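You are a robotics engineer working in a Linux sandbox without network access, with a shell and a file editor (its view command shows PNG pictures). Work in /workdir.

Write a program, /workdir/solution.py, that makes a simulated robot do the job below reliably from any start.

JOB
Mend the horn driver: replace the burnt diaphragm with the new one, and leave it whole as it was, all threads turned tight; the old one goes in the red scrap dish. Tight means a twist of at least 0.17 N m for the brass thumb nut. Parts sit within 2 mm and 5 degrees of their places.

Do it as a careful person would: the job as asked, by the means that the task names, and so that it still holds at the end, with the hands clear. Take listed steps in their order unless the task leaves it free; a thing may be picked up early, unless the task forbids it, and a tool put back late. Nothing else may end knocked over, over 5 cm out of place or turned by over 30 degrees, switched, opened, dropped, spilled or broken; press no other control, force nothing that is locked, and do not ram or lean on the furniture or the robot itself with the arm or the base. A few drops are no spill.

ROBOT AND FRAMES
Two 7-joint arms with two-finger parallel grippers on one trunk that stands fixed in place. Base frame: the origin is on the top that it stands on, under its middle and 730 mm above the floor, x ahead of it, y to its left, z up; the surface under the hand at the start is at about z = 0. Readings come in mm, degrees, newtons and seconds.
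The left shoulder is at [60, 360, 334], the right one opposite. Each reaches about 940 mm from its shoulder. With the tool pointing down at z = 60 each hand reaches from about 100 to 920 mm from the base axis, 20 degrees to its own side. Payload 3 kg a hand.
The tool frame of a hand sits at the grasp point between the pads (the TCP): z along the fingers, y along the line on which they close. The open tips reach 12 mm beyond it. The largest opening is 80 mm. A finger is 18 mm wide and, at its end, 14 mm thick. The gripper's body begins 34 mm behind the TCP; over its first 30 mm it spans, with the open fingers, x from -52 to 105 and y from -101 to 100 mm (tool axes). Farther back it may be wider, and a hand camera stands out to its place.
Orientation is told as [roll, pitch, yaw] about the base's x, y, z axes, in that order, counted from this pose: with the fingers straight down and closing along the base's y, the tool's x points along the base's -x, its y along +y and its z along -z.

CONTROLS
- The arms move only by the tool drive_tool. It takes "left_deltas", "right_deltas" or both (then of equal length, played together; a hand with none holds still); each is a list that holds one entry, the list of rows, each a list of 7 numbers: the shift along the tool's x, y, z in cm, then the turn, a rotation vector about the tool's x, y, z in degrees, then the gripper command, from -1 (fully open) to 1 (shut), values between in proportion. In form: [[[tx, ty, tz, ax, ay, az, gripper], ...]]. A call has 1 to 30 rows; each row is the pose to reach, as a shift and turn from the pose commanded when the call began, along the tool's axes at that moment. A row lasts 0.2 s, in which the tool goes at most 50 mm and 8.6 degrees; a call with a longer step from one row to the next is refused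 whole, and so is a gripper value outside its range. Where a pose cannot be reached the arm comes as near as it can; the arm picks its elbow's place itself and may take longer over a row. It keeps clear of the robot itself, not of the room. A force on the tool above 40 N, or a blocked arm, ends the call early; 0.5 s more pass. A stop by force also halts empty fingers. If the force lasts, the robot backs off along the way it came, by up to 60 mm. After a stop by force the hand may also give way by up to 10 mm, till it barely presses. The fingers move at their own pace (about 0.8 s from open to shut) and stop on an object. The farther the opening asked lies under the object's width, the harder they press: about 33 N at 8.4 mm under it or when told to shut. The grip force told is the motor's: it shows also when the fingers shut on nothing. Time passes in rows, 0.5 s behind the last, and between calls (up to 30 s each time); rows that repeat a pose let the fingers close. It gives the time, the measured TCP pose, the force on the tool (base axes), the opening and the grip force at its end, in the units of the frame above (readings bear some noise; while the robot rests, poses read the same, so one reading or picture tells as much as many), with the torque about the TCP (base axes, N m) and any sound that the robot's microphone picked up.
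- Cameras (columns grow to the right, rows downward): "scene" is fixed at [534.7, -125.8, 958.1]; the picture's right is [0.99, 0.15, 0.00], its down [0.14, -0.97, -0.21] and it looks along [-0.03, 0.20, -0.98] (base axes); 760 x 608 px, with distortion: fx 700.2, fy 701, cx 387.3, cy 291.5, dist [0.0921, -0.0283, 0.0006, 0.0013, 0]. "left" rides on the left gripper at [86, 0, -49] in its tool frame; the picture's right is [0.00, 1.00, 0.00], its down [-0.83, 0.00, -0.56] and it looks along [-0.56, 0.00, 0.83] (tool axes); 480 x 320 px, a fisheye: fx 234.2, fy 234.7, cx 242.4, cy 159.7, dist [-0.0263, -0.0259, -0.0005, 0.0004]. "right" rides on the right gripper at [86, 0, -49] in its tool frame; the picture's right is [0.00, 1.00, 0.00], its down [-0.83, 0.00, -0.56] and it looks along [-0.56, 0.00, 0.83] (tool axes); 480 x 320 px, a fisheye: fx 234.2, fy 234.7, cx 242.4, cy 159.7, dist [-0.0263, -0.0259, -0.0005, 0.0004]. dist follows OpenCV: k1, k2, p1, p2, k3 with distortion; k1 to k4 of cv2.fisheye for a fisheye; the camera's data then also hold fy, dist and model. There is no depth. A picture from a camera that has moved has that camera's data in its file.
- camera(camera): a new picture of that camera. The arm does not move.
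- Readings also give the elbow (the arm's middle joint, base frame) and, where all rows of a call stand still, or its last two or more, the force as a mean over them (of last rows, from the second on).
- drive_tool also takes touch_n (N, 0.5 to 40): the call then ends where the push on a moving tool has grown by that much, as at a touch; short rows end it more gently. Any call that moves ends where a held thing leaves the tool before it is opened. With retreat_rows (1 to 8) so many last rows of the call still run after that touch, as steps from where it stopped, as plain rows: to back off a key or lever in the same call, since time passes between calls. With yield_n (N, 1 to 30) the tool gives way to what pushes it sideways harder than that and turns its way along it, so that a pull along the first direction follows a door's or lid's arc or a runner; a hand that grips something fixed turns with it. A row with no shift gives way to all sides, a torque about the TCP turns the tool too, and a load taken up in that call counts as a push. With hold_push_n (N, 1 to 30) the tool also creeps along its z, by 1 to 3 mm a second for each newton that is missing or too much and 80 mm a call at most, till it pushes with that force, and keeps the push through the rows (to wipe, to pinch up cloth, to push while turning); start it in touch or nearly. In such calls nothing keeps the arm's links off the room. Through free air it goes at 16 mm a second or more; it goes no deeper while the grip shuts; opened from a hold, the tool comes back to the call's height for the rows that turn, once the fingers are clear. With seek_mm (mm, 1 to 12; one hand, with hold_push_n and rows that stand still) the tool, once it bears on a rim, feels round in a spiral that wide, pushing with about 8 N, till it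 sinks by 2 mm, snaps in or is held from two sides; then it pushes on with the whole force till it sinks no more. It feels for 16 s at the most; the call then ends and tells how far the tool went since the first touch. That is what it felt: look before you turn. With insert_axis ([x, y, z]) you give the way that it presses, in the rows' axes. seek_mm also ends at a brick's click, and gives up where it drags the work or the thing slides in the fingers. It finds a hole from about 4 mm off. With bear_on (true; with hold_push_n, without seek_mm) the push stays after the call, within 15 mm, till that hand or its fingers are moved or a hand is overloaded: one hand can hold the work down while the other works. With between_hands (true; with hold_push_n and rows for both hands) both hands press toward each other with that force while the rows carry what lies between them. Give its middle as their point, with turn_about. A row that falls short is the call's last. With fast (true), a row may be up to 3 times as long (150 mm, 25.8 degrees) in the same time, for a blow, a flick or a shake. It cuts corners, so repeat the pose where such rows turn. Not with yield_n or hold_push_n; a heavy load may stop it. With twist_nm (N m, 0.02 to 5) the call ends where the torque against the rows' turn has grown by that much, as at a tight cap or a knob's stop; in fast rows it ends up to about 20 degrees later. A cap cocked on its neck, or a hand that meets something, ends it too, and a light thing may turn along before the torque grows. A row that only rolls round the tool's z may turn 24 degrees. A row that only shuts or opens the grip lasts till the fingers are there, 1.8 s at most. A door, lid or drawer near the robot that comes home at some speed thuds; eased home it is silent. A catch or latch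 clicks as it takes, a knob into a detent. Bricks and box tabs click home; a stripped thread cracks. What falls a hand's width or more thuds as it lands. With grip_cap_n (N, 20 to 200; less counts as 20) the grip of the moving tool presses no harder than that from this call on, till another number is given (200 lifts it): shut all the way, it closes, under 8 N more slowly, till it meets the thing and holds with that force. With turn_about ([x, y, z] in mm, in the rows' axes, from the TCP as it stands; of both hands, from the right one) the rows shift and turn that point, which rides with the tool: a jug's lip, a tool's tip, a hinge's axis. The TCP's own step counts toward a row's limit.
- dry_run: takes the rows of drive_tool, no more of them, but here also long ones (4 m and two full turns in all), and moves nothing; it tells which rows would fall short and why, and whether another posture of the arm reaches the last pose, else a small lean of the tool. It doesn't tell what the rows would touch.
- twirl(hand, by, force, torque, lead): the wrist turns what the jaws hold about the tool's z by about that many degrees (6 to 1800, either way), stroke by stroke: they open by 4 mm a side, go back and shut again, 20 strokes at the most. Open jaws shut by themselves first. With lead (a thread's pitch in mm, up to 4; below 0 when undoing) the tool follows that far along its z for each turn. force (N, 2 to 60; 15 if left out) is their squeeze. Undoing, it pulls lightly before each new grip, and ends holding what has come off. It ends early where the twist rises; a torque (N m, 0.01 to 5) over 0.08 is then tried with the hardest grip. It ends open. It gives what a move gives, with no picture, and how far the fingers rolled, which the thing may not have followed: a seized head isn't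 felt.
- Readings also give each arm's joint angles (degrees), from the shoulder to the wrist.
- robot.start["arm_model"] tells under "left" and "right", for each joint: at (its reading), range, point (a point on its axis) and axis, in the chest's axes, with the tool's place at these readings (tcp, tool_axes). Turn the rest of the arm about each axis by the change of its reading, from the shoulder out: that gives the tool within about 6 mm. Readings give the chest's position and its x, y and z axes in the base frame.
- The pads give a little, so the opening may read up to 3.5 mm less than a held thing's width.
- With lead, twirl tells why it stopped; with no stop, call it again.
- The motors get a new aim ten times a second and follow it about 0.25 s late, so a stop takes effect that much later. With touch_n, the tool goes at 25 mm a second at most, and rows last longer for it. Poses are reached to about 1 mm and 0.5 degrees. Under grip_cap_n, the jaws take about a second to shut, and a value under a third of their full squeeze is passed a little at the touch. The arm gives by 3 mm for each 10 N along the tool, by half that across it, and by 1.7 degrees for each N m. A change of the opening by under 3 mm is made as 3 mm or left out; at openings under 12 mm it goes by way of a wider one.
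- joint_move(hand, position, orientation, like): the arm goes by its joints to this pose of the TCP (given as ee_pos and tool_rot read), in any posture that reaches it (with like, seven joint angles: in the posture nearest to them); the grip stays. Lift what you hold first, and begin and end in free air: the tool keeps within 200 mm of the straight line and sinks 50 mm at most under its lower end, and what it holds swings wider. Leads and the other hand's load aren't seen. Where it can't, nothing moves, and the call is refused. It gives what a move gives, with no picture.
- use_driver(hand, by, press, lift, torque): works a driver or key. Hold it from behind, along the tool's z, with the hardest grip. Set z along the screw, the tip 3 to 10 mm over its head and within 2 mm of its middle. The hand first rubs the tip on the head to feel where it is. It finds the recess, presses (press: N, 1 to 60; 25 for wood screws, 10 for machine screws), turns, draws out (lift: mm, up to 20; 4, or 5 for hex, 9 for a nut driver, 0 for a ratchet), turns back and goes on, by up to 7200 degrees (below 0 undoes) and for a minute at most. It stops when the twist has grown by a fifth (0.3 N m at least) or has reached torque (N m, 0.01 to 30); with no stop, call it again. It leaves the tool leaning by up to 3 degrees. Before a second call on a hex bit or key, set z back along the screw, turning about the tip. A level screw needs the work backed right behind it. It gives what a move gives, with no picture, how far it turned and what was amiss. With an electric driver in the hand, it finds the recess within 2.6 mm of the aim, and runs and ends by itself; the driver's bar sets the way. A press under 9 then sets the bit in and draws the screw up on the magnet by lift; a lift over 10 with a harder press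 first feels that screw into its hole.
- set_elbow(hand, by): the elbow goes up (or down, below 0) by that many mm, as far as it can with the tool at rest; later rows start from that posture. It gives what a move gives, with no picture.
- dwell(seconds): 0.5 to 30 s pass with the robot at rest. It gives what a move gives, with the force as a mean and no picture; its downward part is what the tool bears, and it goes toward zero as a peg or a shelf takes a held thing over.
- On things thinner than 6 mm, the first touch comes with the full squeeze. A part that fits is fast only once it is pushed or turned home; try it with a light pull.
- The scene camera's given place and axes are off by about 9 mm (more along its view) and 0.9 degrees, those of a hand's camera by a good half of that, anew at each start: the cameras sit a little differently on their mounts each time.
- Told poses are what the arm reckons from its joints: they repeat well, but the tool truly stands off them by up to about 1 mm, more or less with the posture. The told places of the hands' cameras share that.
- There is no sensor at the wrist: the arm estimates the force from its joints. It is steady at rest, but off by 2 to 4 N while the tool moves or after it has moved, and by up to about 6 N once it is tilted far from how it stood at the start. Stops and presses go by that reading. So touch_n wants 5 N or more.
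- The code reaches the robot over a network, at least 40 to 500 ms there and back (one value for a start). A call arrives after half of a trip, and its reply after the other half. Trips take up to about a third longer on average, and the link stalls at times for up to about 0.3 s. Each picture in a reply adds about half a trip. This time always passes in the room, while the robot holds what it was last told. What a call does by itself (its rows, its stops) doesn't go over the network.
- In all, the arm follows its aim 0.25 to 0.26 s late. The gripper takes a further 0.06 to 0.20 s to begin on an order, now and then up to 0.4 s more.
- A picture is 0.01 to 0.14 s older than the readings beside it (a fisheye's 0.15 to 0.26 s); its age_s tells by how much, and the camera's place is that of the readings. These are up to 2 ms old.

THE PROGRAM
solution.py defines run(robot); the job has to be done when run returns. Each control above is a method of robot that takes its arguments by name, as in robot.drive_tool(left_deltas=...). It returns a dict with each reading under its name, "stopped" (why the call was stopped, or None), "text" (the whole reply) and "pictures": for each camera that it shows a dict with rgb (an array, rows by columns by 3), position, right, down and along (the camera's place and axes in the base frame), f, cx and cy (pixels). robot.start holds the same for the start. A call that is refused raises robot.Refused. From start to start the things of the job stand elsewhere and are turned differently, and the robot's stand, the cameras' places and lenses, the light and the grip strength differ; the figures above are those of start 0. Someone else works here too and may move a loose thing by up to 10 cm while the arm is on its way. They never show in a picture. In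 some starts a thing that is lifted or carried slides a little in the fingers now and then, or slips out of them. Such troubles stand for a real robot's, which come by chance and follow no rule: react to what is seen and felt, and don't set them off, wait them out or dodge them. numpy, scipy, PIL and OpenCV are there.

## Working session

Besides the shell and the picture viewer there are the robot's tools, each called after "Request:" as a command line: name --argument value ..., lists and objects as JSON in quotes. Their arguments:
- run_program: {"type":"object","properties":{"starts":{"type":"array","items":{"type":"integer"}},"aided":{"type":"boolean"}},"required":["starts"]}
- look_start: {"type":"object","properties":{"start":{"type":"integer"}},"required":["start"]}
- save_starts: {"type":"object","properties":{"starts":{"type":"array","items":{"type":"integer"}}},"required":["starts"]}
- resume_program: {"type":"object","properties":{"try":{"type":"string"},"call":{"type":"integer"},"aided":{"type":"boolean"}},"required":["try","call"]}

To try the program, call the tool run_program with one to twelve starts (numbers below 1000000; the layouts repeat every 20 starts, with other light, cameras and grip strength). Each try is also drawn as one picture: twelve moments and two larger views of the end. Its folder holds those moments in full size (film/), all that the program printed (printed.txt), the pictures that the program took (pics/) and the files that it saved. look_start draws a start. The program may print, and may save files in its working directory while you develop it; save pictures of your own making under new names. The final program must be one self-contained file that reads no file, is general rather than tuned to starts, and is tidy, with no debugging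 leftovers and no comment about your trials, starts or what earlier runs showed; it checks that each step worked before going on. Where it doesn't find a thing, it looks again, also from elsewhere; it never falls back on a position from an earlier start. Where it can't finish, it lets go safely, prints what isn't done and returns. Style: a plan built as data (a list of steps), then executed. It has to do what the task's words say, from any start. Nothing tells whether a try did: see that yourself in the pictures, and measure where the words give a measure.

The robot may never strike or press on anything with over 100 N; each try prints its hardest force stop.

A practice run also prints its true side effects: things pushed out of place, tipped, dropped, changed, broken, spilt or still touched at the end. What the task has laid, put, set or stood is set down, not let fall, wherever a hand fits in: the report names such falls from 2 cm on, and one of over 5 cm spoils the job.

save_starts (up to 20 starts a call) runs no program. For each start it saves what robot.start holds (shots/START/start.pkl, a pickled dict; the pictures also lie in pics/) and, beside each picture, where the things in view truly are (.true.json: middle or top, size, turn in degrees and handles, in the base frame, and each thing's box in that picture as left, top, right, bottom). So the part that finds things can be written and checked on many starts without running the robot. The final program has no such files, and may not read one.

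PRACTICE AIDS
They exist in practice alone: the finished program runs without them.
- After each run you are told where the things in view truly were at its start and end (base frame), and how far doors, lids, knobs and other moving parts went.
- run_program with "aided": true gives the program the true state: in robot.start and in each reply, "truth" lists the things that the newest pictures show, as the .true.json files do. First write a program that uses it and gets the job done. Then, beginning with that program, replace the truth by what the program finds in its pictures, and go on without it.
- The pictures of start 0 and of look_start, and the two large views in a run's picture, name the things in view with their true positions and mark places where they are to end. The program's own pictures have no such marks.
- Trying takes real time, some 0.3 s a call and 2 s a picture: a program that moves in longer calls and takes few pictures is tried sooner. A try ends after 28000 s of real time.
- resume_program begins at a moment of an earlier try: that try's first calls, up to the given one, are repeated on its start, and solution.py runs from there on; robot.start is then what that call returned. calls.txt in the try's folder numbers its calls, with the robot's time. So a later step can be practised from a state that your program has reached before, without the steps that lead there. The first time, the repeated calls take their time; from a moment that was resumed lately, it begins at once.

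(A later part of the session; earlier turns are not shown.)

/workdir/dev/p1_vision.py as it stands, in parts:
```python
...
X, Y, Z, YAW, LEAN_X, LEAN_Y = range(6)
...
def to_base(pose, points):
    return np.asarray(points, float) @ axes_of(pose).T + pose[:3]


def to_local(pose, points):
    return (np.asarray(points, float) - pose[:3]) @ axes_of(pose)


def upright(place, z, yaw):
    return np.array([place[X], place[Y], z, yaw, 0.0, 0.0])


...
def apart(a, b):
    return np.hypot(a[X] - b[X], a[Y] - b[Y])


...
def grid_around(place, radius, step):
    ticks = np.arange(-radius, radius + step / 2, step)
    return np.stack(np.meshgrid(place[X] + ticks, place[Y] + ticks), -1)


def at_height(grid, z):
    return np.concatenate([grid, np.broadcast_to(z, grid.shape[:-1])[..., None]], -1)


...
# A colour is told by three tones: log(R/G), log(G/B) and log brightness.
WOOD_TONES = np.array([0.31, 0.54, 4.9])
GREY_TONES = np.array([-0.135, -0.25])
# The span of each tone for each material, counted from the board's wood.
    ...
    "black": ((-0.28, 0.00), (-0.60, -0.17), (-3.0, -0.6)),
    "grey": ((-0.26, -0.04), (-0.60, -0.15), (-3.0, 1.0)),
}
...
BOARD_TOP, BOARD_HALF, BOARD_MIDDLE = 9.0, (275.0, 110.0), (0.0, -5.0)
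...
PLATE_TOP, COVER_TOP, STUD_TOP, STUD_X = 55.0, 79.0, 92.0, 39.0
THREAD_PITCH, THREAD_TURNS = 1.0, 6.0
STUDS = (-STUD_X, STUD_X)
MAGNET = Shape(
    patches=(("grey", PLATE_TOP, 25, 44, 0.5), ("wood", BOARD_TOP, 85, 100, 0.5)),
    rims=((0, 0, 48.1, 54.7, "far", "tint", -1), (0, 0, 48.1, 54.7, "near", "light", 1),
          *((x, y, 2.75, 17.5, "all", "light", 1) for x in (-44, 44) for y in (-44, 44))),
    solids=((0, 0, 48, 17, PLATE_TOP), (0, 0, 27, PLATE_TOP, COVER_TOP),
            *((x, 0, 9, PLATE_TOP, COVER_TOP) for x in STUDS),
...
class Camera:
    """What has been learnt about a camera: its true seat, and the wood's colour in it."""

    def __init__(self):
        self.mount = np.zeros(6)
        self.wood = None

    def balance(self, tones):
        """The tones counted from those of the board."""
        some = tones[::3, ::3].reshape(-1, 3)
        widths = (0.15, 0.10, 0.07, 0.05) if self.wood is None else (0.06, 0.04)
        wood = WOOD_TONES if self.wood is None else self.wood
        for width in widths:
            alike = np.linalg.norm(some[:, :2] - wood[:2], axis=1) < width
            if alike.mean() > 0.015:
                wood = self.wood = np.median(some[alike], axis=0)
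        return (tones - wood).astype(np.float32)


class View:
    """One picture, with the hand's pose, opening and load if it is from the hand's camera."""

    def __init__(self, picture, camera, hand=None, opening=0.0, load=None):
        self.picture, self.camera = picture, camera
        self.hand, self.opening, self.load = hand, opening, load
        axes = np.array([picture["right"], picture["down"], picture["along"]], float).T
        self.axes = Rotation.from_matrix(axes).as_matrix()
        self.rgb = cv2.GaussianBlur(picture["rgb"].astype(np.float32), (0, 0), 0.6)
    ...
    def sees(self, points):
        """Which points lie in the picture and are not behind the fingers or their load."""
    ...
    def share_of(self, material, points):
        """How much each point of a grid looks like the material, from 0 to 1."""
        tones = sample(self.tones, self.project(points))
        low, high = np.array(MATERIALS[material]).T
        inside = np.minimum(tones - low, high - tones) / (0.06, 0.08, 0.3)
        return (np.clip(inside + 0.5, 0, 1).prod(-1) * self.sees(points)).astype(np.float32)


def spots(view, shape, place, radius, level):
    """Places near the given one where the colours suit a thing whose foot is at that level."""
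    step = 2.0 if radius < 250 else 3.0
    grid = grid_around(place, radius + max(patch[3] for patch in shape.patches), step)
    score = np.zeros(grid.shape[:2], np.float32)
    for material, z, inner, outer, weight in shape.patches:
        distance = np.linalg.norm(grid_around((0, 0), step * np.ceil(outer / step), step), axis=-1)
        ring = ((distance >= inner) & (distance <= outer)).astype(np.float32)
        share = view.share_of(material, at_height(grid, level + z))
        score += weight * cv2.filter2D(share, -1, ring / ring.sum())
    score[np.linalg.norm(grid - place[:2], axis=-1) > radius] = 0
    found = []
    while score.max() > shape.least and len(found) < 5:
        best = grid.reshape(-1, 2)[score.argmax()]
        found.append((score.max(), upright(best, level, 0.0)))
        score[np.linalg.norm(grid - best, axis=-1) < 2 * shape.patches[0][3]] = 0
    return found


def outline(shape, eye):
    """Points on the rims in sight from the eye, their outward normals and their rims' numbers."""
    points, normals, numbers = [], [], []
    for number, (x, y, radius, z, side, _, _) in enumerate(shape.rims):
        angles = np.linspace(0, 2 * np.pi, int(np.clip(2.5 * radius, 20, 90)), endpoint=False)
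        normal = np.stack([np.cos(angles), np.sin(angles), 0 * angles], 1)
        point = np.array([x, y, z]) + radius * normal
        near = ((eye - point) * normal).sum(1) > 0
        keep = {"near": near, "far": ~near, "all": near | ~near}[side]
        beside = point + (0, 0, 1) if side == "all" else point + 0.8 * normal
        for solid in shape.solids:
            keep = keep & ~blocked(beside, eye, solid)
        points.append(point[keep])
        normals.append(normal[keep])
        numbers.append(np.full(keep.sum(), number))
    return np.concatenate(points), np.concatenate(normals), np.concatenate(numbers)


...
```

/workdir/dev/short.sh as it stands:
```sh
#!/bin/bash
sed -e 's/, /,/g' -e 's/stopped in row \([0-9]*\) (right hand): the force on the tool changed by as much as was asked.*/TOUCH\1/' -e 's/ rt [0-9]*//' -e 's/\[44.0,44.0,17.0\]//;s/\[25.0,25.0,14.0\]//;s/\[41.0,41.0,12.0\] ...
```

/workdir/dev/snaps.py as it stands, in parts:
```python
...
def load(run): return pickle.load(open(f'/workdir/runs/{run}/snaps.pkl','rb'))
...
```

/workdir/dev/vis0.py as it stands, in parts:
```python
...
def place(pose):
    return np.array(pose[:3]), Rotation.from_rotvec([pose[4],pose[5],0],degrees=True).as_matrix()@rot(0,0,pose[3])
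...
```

```bash
cd /workdir && cat dev/e5.py; for r in 006_start1 006_start9; do echo $r; cat runs/$r/log.txt | dev/short.sh | cut -c1-170; done; python3 - <<'EOF'
import pickle,glob,numpy as np
np.set_printoptions(suppress=True,precision=1,linewidth=170)
a=[]
for d in glob.glob('shots/*'):
    s=pickle.load(open(d+'/start.pkl','rb')); a.append(np.r_[s['left_ee_pos'],s['left_tool_rot'],s['right_ee_pos'],s['right_tool_rot'],s['right_opening'],s['right_joint angles']])
a=np.array(a); print(a.min(0)); print(a.max(0))
print(s['arm_model']['right'])
EOF
```

```text
def tz(A): return A.last['right_torque'][2]
def nut(A,c):
    r=A.r.camera(camera='right')
    t=min([t for t in r['truth'] if 'nut' in t['name']],key=lambda t:np.linalg.norm(np.array(t['centre'][:2])-c))
    b=[t['yaw'] for t in r['truth'] if 'magnet' in t['name']]
    return t['yaw'],t['centre'][2],b
def run(robot):
    L=Arm(robot,'left'); A=Arm(robot,'right')
    L.go([L.pos[0],L.pos[1],420]); L.go([520,480,420])
    c=np.array([389.6,-20.8])
    A.go([*c,200],45,36); A.go([*c,120],45,hold=1)
    out=[]
    for i in range(12):
        A.roll(5,step=2.5); out.append(tz(A))
    log('free cw',out); out=[]
    for i in range(6):
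        A.roll(-10,step=2.5); out.append(tz(A))
    log('free ccw',out)
    for tw in (0.06,0.1,0.15):
        A.roll(-60); A.roll(10,step=5); A.roll(90,step=3,twist_nm=tw); A.show('free twist %g'%tw); A.go(None,45)
    A.go([*c,93.5],45,step=10,hold=1); A.jaws(0,grip_cap_n=20); A.show('shut')
    for i in range(10):
        A.roll(-2,step=2); log('undo',A.yaw,tz(A),nut(A,c))
    A.roll(-30,step=6); log('undo',A.yaw,tz(A),nut(A,c))
    A.roll(24,step=6); log('do',A.yaw,tz(A),nut(A,c))
    for i in range(26):
        A.roll(3,step=3); log('do',A.yaw,tz(A),nut(A,c),A.opening,A.last['right_finger_force'],A.last.get('sound',''),A.last['stopped'])
    log(A.last['text'])
    A.jaws(36); A.show('open'); A.go(None,60); A.jaws(0,grip_cap_n=200); A.show('hard')
    for i in range(14):
        A.roll(4,step=4); log('hard',A.yaw,tz(A),nut(A,c),A.opening,A.last['right_finger_force'],[k for k in A.last['text'].split('\n') if 'sound' in k or 'crack' in k],A.last['stopped'])
    A.jaws(36); A.go([*c,130])
006_start1
free cw [-0.14,0.05,-0.03,-0.02,-0.29,-0.07,-0.15,-0.13,-0.16,-0.08,-0.16,-0.26]
free ccw [0.03,-0.16,0.08,-0.1,-0.05,-0.17]
free twist 0.06 t 39.2 [390.1,-21.3,119.4] [0.1,0,88] F [1.3,0.7,0.3] T [-0.11,0.1,-0.01] op 35.6 0.1 j7 -34.8 stopped in row 4 (right hand): the torque grew by the amoun
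free twist 0.1 t 50.9 [390.4,-21.3,119] [0.1,0,5.2] F [0.2,-0.5,0.7] T [-0.04,-0.16,0.04] op 35.6 0.1 j7 44.5  
free twist 0.15 t 63.8 [390.3,-21.3,118.9] [0.1,0,4.7] F [0.2,-0.1,-0.4] T [-0.23,0.07,-0.07] op 35.6 0.0 j7 44.9  
shut t 69.2 [389.1,-21,93.4] [0.1,0.1,44.9] F [0.6,0.1,1.4] T [-0.16,0,-0.13] op 24.5 17.7 j7 8.9  
undo 46.9 -0.16 (45,86,[45])
undo 49.1 -0.02 (45,86,[45])
undo 51.1 0.01 (45,86,[45])
undo 52.8 -0.11 (46,86,[45])
undo 55.1 -0.13 (46,86,[45])
undo 56.9 -0.12 (46,86,[45])
undo 59.0 -0.19 (46,86,[45])
undo 60.7 -0.22 (46,86,[45])
undo 62.6 -0.14 (48,86,[45])
undo 64.7 0.09 (50,86,[45])
undo 95.1 -0.06 (80,86,[45])
do 71.2 0.04 (56,86,[45])
do 68.2 -0.01 (53,86,[45]) 23.9 19.3  None
do 65.4 0.0 (50,86,[45]) 23.9 19.8  None
do 62.4 0.18 (47,86,[45]) 23.9 19.5  None
do 59.3 0.22 (45,86,[45]) 23.9 20.0  None
do 56.7 0.1 (43,86,[45]) 23.9 19.2  None
do 53.6 0.15 (41,86,[45]) 24.0 19.8  None
do 50.4 0.0 (41,86,[45]) 24.2 20.6  None
do 47.5 0.06 (41,86,[45]) 24.3 21.4  None
do 44.4 0.35 (41,86,[45]) 24.4 21.6  None
do 41.2 0.29 (41,86,[45]) 24.5 21.7  None
do 38.3 0.0 (41,86,[45]) 24.4 21.8  None
do 35.2 -0.05 (41,86,[45]) 24.3 21.1  None
do 32.3 0.07 (41,86,[45]) 24.2 21.2  None
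do 29.1 -0.09 (41,86,[45]) 24.0 20.4  None
do 26.5 0.02 (41,86,[45]) 23.9 19.9  None
do 23.6 0.28 (40,86,[45]) 23.9 20.1  None
do 20.5 0.13 (40,86,[45]) 24.1 19.9  None
do 17.5 0.17 (40,86,[45]) 24.3 20.4  None
do 14.2 0.03 (40,86,[45]) 24.4 21.7  None
do 11.5 0.01 (40,86,[45]) 24.5 21.7  None
do 8.4 0.03 (40,86,[45]) 24.4 22.0  None
do 5.3 0.01 (40,86,[45]) 24.4 21.4  None
do 2.3 0.07 (40,86,[45]) 24.3 20.6  None
do -0.8 -0.06 (40,86,[45]) 24.1 20.1  None
do -3.7 0.15 (40,86,[45]) 23.9 19.6  None
do -6.4 0.16 (40,86,[45]) 23.9 20.1  None
clock: 133.1
left_ee_pos: [520.1,480.2,419.8]
left_tool_rot: [0,0,0]
left_wrist_force: [1,-1.7,0.1]
left_torque: [0.06,0,0.19]
left_opening: 80.0
left_finger_force: 0.1
left_joint angles: [-1.3,-15.7,-11.9,122.3,-3.4,73,-11.9]
left_elbow: [52,377,659.9]
right_ee_pos: [389,-20.3,93]
right_tool_rot: [0,0.1,-6.4]
right_wrist_force: [0.3,1.3,0.8]
right_torque: [-0.14,0.06,0.16]
right_opening: 23.9
right_finger_force: 20.1
right_joint angles: [35.2,14.4,9.8,142.5,-5.9,23.4,56.6]
right_elbow: [181,-258,620]
right joints allow a turn about the tool's z of: [110,-300]
chest position: [0,-0.1,334.2]
chest axes: [[1,0,0],[0,1,0],[0,0,1]]
open t 134.9 [389,-20.3,92.9] [0,0.1,-7.1] F [0.7,1.3,0.7] T [-0.16,0.05,0.09] op 35.9 0.0 j7 57.1  
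hard t 139.1 [389.3,-20.6,93.1] [-0.2,0.1,60.2] F [-0.6,0.1,0.9] T [-0.14,0.06,-0.21] op 23.8 36.5 j7 -4.5  
hard 56.4 0.08 (40,86,[45]) 23.6 36.0 [] None
hard 52.8 0.33 (39,86,[45]) 23.6 35.8 [] None
hard 48.8 0.14 (36,86,[45]) 23.6 36.4 [] None
hard 44.8 0.32 (33,86,[45]) 23.6 36.0 [] None
hard 40.7 0.36 (33,86,[45]) 24.0 35.7 [] None
hard 36.5 0.22 (32,86,[45]) 24.2 36.0 [] None
hard 32.6 0.21 (32,86,[45]) 24.2 36.0 [] None
hard 28.6 0.1 (32,86,[45]) 24.2 36.5 [] None
hard 24.4 -0.12 (32,86,[45]) 24.0 36.2 [] None
hard 20.4 -0.06 (32,86,[45]) 23.6 36.4 [] None
hard 16.7 0.1 (32,86,[45]) 23.6 35.7 [] None
hard 13.0 0.43 (32,86,[45]) 23.8 36.5 [] None
hard 8.9 0.17 (31,86,[44]) 24.0 36.1 [] None
hard 4.7 0.2 (31,86,[44]) 24.2 36.2 [] None
006_start9
free cw [0.28,0.22,0.07,0.03,-0.02,0.01,0.02,-0.03,-0.06,0.03,-0.04,-0.06]
free ccw [-0.05,0.04,0.17,0.14,0.13,0.06]
free twist 0.06 t 33.8 [390.1,-20.9,119.7] [0.1,-0.2,50.3] F [-0.8,0.3,-1.3] T [-0.11,-0.13,0.12] op 36.0 0.1 j7 -0.5 stopped in row 17 (right hand): the torque grew by t
free twist 0.1 t 43.4 [389.9,-20.8,119.7] [-0.1,0.2,4.8] F [0.2,0.8,0.1] T [-0.15,-0.05,-0.11] op 36.0 0.1 j7 43.7  
free twist 0.15 t 55.2 [389.9,-20.6,119.5] [-0.1,-0.2,4.8] F [0.1,-0.5,-0.4] T [0.1,-0.08,0.08] op 36.0 0.0 j7 44.3  
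shut t 59.9 [388.9,-21,93.9] [-0.1,-0.2,44.9] F [-1,-0.3,1.6] T [0.05,-0.04,0.16] op 24.5 16.4 j7 7.6  
undo 46.8 0.06 (45,86,[45])
undo 48.8 0.1 (45,86,[45])
undo 50.7 0.13 (45,86,[45])
undo 52.9 0.15 (45,86,[45])
undo 54.6 0.1 (45,86,[45])
undo 57.0 0.22 (45,86,[45])
undo 58.7 -0.04 (45,86,[45])
undo 60.6 -0.14 (45,86,[45])
undo 62.3 -0.14 (46,86,[45])
undo 64.6 -0.05 (48,86,[45])
undo 95.2 0.11 (79,86,[45])
do 71.3 0.17 (55,86,[45])
do 68.2 0.22 (53,86,[45]) 23.8 17.0  None
do 65.4 0.29 (51,86,[45]) 23.8 16.7  None
do 62.1 0.31 (48,86,[45]) 23.8 17.2  None
do 59.2 0.27 (46,86,[45]) 23.8 18.1  None
do 56.5 0.28 (45,86,[45]) 24.1 17.6  None
do 53.1 0.28 (45,86,[45]) 24.1 18.5  None
do 50.3 0.28 (45,86,[45]) 24.5 19.2  None
do 47.2 0.15 (45,86,[45]) 24.5 19.7  None
do 44.2 0.18 (45,86,[45]) 24.5 19.3  None
do 41.3 0.16 (45,86,[45]) 24.5 19.5  None
do 38.0 0.12 (45,86,[45]) 24.1 18.8  None
do 35.2 0.09 (45,86,[45]) 24.1 17.8  None
do 32.1 0.22 (45,86,[45]) 23.8 17.2  None
do 29.2 0.31 (45,86,[45]) 23.8 17.1  None
do 26.4 0.32 (45,86,[45]) 23.8 17.7  None
do 23.1 0.34 (45,86,[45]) 24.1 19.2  None
do 20.3 0.31 (45,86,[45]) 24.5 19.5  None
do 17.0 0.24 (45,86,[45]) 24.5 20.1  None
do 14.0 0.21 (45,86,[45]) 24.5 19.6  None
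do 10.9 0.11 (45,86,[45]) 24.5 19.3  None
do 7.9 0.11 (45,86,[45]) 24.1 19.0  None
do 5.1 0.05 (45,86,[45]) 24.1 17.8  None
do 1.8 0.06 (45,86,[45]) 23.8 17.2  None
do -1.0 0.23 (45,86,[45]) 23.8 17.9  None
do -3.6 0.27 (44,86,[45]) 23.8 17.0  None
do -6.7 0.21 (44,86,[45]) 24.1 18.7  None
clock: 98.6
left_ee_pos: [519.9,479.8,419.7]
left_tool_rot: [0,0,0]
left_wrist_force: [-1.2,-0.2,-1]
left_torque: [0.06,-0.29,0.13]
left_opening: 79.9
left_finger_force: 0.0
left_joint angles: [-5.3,-15.5,-8.4,122.3,-2.3,73,-12.7]
left_elbow: [53.1,371,660.1]
right_ee_pos: [388.9,-20.5,93.6]
right_tool_rot: [-0.1,0,-6.7]
right_wrist_force: [-1.8,1.4,0]
right_torque: [-0.09,-0.26,0.21]
right_opening: 24.1
right_finger_force: 18.7
right_joint angles: [38.6,14.2,6.7,142.5,-4.3,23.5,55.8]
right_elbow: [176.9,-254.9,619.9]
right joints allow a turn about the tool's z of: [70,-300]
chest position: [-0.2,-0,333.9]
chest axes: [[1,0,0],[0,1,0],[0,0,1]]
open t 99.8 [389.3,-20.6,93.4] [-0.1,0,-7] F [-1.9,1.2,0] T [-0.13,-0.23,0.04] op 36.0 0.1 j7 56.0  
hard t 103.2 [389.5,-20.5,93.7] [-0.1,0,60.1] F [-0.8,0.4,1.6] T [-0.06,-0.01,-0.12] op 23.4 44.9 j7 -7.0  
hard 56.4 0.23 (42,86,[45]) 23.4 45.0 [] None
hard 52.6 0.32 (39,86,[45]) 23.4 44.6 [] None
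hard 48.6 0.34 (36,86,[45]) 23.4 44.8 [] None
hard 44.7 0.47 (34,86,[45]) 23.4 45.1 [] None
hard 40.8 0.41 (32,86,[45]) 23.8 45.0 [] None
hard 36.4 0.38 (31,86,[45]) 23.8 45.1 [] None
hard 32.3 0.24 (31,86,[45]) 24.1 44.8 [] None
hard 28.3 0.09 (31,86,[45]) 24.1 45.0 [] None
hard 24.2 0.17 (31,86,[45]) 23.8 44.5 [] None
hard 20.1 0.06 (31,86,[45]) 23.8 45.1 [] None
hard 16.4 0.21 (31,86,[45]) 23.4 44.4 [] None
hard 12.6 0.32 (31,86,[45]) 23.4 45.1 [] None
hard 8.7 0.25 (31,86,[45]) 23.8 45.1 [] None
hard 4.6 0.23 (30,86,[45]) 23.8 44.8 [] None
[ 447.2  218.9  266.5   -0.1   -0.2   -0.1  481.4 -263.   269.8   -0.1   -0.1   -0.1   79.9  -14.1  -18.5  -46.5  110.7  -15.7   51.1   10.5]
[ 652.4  353.4  364.8    0.1    0.1    0.1  629.4 -132.   371.6    0.1    0.1    0.2   80.2   72.3    6.8   37.6  138.7    4.    67.7   35.6]
{'at': [8.39, 6.0, 4.83, 110.65, -0.59, 63.34, 13.32], 'range': [[-164.0, 164.0], [-99.0, 99.0], [-164.0, 164.0], [6.0, 174.0], [-164.0, 164.0], [-33.0, 179.0], [-209.0, 119.0]], 'point': [[60.0, -360.0, 0.0], [60.0, -360.0, 0.0], [92.7, -355.2, 314.3], [172.5, -336.4, 305.7], [542.5, -248.7, 207.4], [542.5, -248.7, 207.4], [628.2, -228.2, 100.4]], 'axis': [[0.0, 0.0, 1.0], [-0.1459, 0.9893, 0.0], [0.1034, 0.0152, 0.9945], [-0.2283, 0.9735, 0.0088], [0.8694, 0.208, -0.4482], [-0.2328, 0.9725, -0.0003], [0.0007, -0.0002, -1.0]], 'slides': [False, False, False, False, False, False, False], 'tcp': [628.3, -228.3, 0.4], 'tool_axes': [[-1.0, -0.0025, -0.0007], [-0.0025, 1.0, -0.0002], [0.0007, -0.0002, -1.0]]}
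```

```bash
cd /workdir && cat shots/0/pics/000_scene.true.json | python3 -c "
import json,sys
d=json.load(sys.stdin)
for t in (d if isinstance(d,list) else d.get('things',d)): print(t)
" | cut -c1-260; cd dev; python3 col.py 2>&1 | tail -22
```

```text
{'name': 'new diaphragm', 'centre': [563.0, 27.0, 18.0], 'size': [44.0, 44.0, 17.0], 'yaw': -121.0, 'tilt': 2, 'foot_top_z': [8.0, 27.0], 'box': [396, 313, 429, 346]}
{'name': 'driver cover', 'centre': [417.0, 7.0, 67.0], 'size': [96.0, 54.0, 24.0], 'yaw': 45.0, 'tilt': 0, 'foot_top_z': [55.0, 79.0], 'box': [277, 300, 333, 348]}
{'name': 'brass thumb nut', 'centre': [390.0, -21.0, 86.0], 'size': [25.0, 25.0, 14.0], 'yaw': 45.0, 'tilt': 0, 'foot_top_z': [79.0, 93.0], 'box': [263, 327, 284, 348]}
{'name': 'brass thumb nut', 'centre': [445.0, 35.0, 86.0], 'size': [25.0, 25.0, 14.0], 'yaw': 45.0, 'tilt': 0, 'foot_top_z': [79.0, 93.0], 'box': [315, 291, 335, 312]}
{'name': 'red scrap dish', 'top': [575.0, 158.0, 13.0], 'size': [84.0, 120.0], 'yaw': 45.0}
{'name': 'red scrap dish', 'centre': [575.0, 158.0, 20.0], 'size': [95.0, 130.0, 22.0], 'yaw': 45.0, 'tilt': 0, 'foot_top_z': [9.0, 31.0], 'box': [382, 185, 489, 294]}
{'name': 'horn driver magnet', 'centre': [417.0, 7.0, 51.0], 'size': [104.0, 104.0, 83.0], 'yaw': 45.0, 'tilt': 0, 'foot_top_z': [9.0, 92.0], 'box': [252, 278, 356, 380]}
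{'name': 'horn driver leaflet', 'centre': [293.0, 289.0, 133.0], 'size': [420.0, 193.0, 265.0], 'yaw': 41.0, 'tilt': 0, 'foot_top_z': [0.0, 265.0], 'box': [6, -30, 412, 255]}
{'name': 'driver repair board', 'centre': [421.0, 3.0, 8.0], 'size': [550.0, 220.0, 16.0], 'yaw': 45.0, 'tilt': 0, 'foot_top_z': [0.0, 16.0], 'box': [107, 158, 515, 479]}
{'name': 'orange cloth', 'centre': [492.0, 518.0, 19.0], 'corners': [[408.0, 569.0, 8.0], [391.0, 534.0, 1.0], [582.0, 475.0, 1.0], [563.0, 558.0, 1.0]], 'top_z': 60.0, 'own_corners': [[582.0, 475.0, 1.0], [563.0, 558.0, 1.0], [448.0, 513.0, 23.0], [507.0, 464
wood park  red [-0.    0.01 -0.01 -0.   -0.01  0.01] yel [-0.03 -0.01 -0.01  0.   -0.02 -0.01] L [-0.23 -0.11 -0.12 -0.25 -0.1  -0.08]
wood new   red [-0.   -0.01 -0.02  0.01 -0.01 -0.01] yel [ 0.    0.01  0.01 -0.02  0.01  0.  ] L [0.15 0.16 0.09 0.01 0.16 0.13]
green      red [-0.33 -0.34 -0.36 -0.34 -0.36 -0.34] yel [-0.21 -0.19 -0.21 -0.22 -0.24 -0.2 ] L [-0.27 -0.32 -0.4  -0.24 -0.33 -0.32]
green2     red [-0.36 -0.37 -0.38 -0.37 -0.38 -0.35] yel [-0.22 -0.23 -0.22 -0.21 -0.21 -0.2 ] L [-0.54 -0.35 -0.43 -0.67 -0.39 -0.45]
nut        red [0.16 0.14 0.11 0.13 0.12 0.14] yel [0.55 0.59 0.55 0.57 0.58 0.55] L [-0.61 -0.63 -0.64 -0.53 -0.61 -0.6 ]
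nut park   red [0.16 0.14 0.12 0.14 0.11 0.14] yel [0.61 0.61 0.62 0.62 0.59 0.58] L [-0.93 -0.93 -0.95 -0.84 -0.71 -0.87]
cover      red [-0.13 -0.15 -0.17 -0.15 -0.17 -0.16] yel [-0.34 -0.35 -0.35 -0.33 -0.35 -0.34] L [-0.92 -0.95 -0.92 -0.87 -0.9  -0.9 ]
cover park red [-0.15 -0.17 -0.18 -0.15 -0.19 -0.16] yel [-0.38 -0.35 -0.36 -0.32 -0.36 -0.35] L [-1.28 -1.23 -1.17 -1.31 -1.14 -1.28]
plate      red [-0.11 -0.14 -0.16 -0.14 -0.16 -0.13] yel [-0.24 -0.27 -0.28 -0.24 -0.27 -0.27] L [-0.19 -0.16 -0.21 -0.05 -0.04 -0.11]
pad        red [-0.13 -0.13 -0.13 -0.13 -0.13 -0.12] yel [-0.25 -0.24 -0.23 -0.21 -0.23 -0.23] L [-0.14 -0.04  0.04 -0.3   0.14  0.01]
pad park   red [-0.14 -0.13 -0.14 -0.14 -0.14 -0.13] yel [-0.26 -0.23 -0.23 -0.22 -0.24 -0.23] L [-0.15 -0.03  0.05 -0.14  0.01  0.06]
burnt      red [0.6  0.6  0.58 0.55 0.58 0.6 ] yel [0.14 0.14 0.08 0.08 0.12 0.11] L [-0.57 -0.42 -0.39 -0.59 -0.34 -0.42]
burnt dome red [0.13 0.14 0.07 0.2  0.14 0.12] yel [-0.14 -0.15 -0.16 -0.14 -0.2  -0.14] L [-1.83 -1.76 -1.71 -1.94 -1.64 -1.72]
new        red [ 0.58  0.63  0.62  0.59  0.61 -0.13] yel [ 0.11  0.18  0.19  0.14  0.18 -0.27] L [-0.38 -0.34 -0.35 -0.54 -0.29 -0.21]
new dome   red [-0.06 -0.09 -0.12 -0.08 -0.09 -0.15] yel [-0.24 -0.26 -0.27 -0.22 -0.25 -0.28] L [-0.2  -0.24 -0.11 -0.23 -0.11 -0.5 ]
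dish       red [0.74 0.75 0.73 0.59 0.72 0.75] yel [-0.22 -0.23 -0.25 -0.25 -0.22 -0.24] L [-0.47 -0.47 -0.37 -0.3  -0.33 -0.43]
stand      red [0.13 0.15 0.15 0.15 0.12 0.56] yel [-0.02 -0.07 -0.1  -0.03 -0.04  0.12] L [-0.52 -0.47 -0.57 -0.5  -0.37 -0.66]
floor      red [-0.35 -0.37 -0.37 -0.37 -0.37 -0.35] yel [-0.23 -0.21 -0.21 -0.19 -0.21 -0.21] L [-0.47 -0.21 -0.27 -0.58 -0.3  -0.42]
scene wood/green/cover
[ 0.28  0.49  4.67 -0.07  0.17  4.31  0.09  0.13  3.72]
[ 0.3   0.56  4.94 -0.03  0.35  4.66  0.17  0.22  3.99]
[0.41 0.63 5.13 0.13 0.41 5.27 0.29 0.4  4.32]
```

```bash
cd /workdir/dev && python3 - <<'EOF'
s=open('p1_vision.py').read()
def rep(a,b,c=1):
    global s
    assert s.count(a)>=1,a
    s=s.replace(a,b)
rep('''def upright(place, z, yaw):''','''def pose_of(place, axes):
    up = axes[:, Z]
    side = np.hypot(up[X], up[Y]) + 1e-9
    lean = np.array([-up[Y], up[X], 0]) * np.degrees(np.arctan2(side, up[Z])) / side
    level = Rotation.from_rotvec(-lean, degrees=True).as_matrix() @ axes
    return np.r_[place, np.degrees(np.arctan2(level[Y, X], level[X, X])), lean[:2]]


def upright(place, z, yaw):''')
rep('''WOOD_TONES = np.array([0.31, 0.54, 4.9])
''','''MAT_TONES = np.array([-0.05, 0.32, 4.5])
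WOOD_OVER_MAT = np.array([0.35, 0.20, 0.37])
''')
rep('''    "grey": ((-0.26''','''    "paper": ((-0.22, -0.04), (-0.40, -0.10), (-0.9, 1.0)),
    "grey": ((-0.26''')
rep('''    """What has been learnt about a camera: its true seat, and the wood's colour in it."""''','''    """What has been learnt about a camera: its true seat, and the green mat's colour in it."""''')
a=s.index('        self.wood = None'); b=s.index('class View')
s=s[:a]+'''        self.mat = MAT_TONES

    def balance(self, tones):
        """The tones counted from those of the board's wood."""
        some = tones[::3, ::3].reshape(-1, 3)
        for width in (0.15, 0.10, 0.07):
            alike = np.linalg.norm(some[:, :2] - self.mat[:2], axis=1) < width
            if alike.mean() > 0.03:
                self.mat = np.median(some[alike], axis=0)
        return (tones - self.mat - WOOD_OVER_MAT).astype(np.float32)


'''+s[b:]
a=s.index('def spots('); b=s.index('def outline')
s=s[:a]+'''def spots(views, shape, place, radius, levels):
    """Poses near the place where the colours suit a thing with its foot at one of the levels."""
    step = 2.0 if radius < 250 else 3.0
    grid = grid_around(place, radius + max(patch[3] for patch in shape.patches), step)
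    scores = np.zeros((len(levels), *grid.shape[:2]), np.float32)
    for material, z, inner, outer, weight in shape.patches:
        distance = np.linalg.norm(grid_around((0, 0), step * np.ceil(outer / step), step), axis=-1)
        ring = ((distance >= inner) & (distance <= outer)).astype(np.float32)
        for score, level in zip(scores, levels):
            share = np.mean([view.share_of(material, at_height(grid, level + z))
                             for view in views], axis=0)
            score += weight * cv2.filter2D(share, -1, ring / ring.sum())
    scores[:, np.linalg.norm(grid - place[:2], axis=-1) > radius] = 0
    found = []
    while scores.max() > shape.least and len(found) < 5:
        layer, row, column = np.unravel_index(scores.argmax(), scores.shape)
        found.append(upright(grid[row, column], levels[layer], place[YAW]))
        scores[:, np.linalg.norm(grid - grid[row, column], axis=-1) < 2 * shape.patches[0][3]] = 0
    return found


def coloured(views, material, pose, z, inner, outer):
    """How much a ring at that height of a thing looks like the material, where it is in sight."""
    grid = grid_around((0, 0), outer, 1.5)
    distance = np.linalg.norm(grid, axis=-1)
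    points = to_base(pose, at_height(grid[(distance >= inner) & (distance <= outer)], z))[None]
    seen = sum(view.sees(points).sum() for view in views)
    return sum(view.share_of(material, points).sum() for view in views) / max(seen, points.size / 12)


'''+s[b:]
s+='''

def tall_things(views, driver):
    """Points on what stands beside the board, such as the leaflet, which leans back from its foot."""
    step = 6.0
    grid = at_height(grid_around(driver, 450, step), driver[Z])
    paper = np.max([view.share_of("paper", grid) for view in views], axis=0) > 0.5
    paper = (paper & ~over_board(driver, grid, 25)).astype(np.uint8)
    paper = cv2.morphologyEx(paper, cv2.MORPH_OPEN, np.ones((3, 3)))
    paper = cv2.morphologyEx(paper, cv2.MORPH_CLOSE, np.ones((31, 31)))
    depth = step * cv2.distanceTransform(paper, cv2.DIST_L2, 3)
    return at_height(grid[..., :2], np.minimum(2.5 * depth, LEAFLET_TOP))[depth > 0]


def over_board(driver, points, margin=0.0):
    inside = np.abs(to_local(driver, points)[..., :2] - BOARD_MIDDLE) - BOARD_HALF
    return inside.max(-1) < margin
'''
rep('''THREAD_PITCH, THREAD_TURNS''','''BASE_TOP, BASE_HALF, LEAFLET_TOP = 17.0, 52.0, 265.0
THREAD_PITCH, THREAD_TURNS''')
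open('p1_vision.py','w').write(s)
EOF
cat > t1.py <<'EOF'
import pickle,sys,glob,time
from p1_vision import *
np.set_printoptions(suppress=True,precision=2,linewidth=170)
for d in sorted(glob.glob('../shots/*'),key=lambda d:int(d.split('/')[-1])):
    s=pickle.load(open(d+'/start.pkl','rb')); o=[]
    for c in ('scene','right'):
        cam=Camera(); hand=None if c=='scene' else upright(s['right_ee_pos'],s['right_ee_pos'][2],0)
        v=View(s['pictures'][c],cam,hand,80); f=spots([v],MAGNET,upright([450,0.],0,0),450,[0])
        o.append('%s %s'%(c,[int(apart(p,[417,7])) for p in f]))
    print(d[9:],*o,end=' | ')
EOF
python3 t1.py
```

```text
0 scene [31, 248] right [8] | 1 scene [20] right [] | 2 scene [17] right [] | 3 scene [4, 190] right [] | 4 scene [14, 218] right [] | 5 scene [7, 303, 183] right [] | 6 scene [11, 216] right [14] | 7 scene [26, 157] right [19] | 8 scene [10] right [] | 9 scene [23, 161] right [10] | 10 scene [19, 189] right [5] | 11 scene [22] right [4] | 12 scene [17, 197] right [] | 13 scene [33] right [] | 14 scene [19] right [] | 15 scene [10] right [] | 16 scene [8, 246] right [] | 17 scene [16, 195] right [] | 18 scene [38, 138] right [] | 19 scene [22] right [] | 100 scene [35, 263] right [] | 101 scene [12] right [] | 102 scene [17, 176] right [] | 103 scene [12, 170] right [] | 104 scene [22, 159] right [5] | 105 scene [8] right [] | 106 scene [43, 245] right [] | 107 scene [4, 218] right [5] | 108 scene [36] right [] | 109 scene [17, 223] right [8] | 110 scene [31, 144] right [] | 111 scene [4] right [] | 112 scene [16] right [8] | 113 scene [23] right [] | 114 scene [17, 228] right [] | 115 scene [21, 176] right [11] | 116 scene [28] right [] | 117 scene [16] right [] | 118 scene [22, 219] right [] | 119 scene [20] right [] | 
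```

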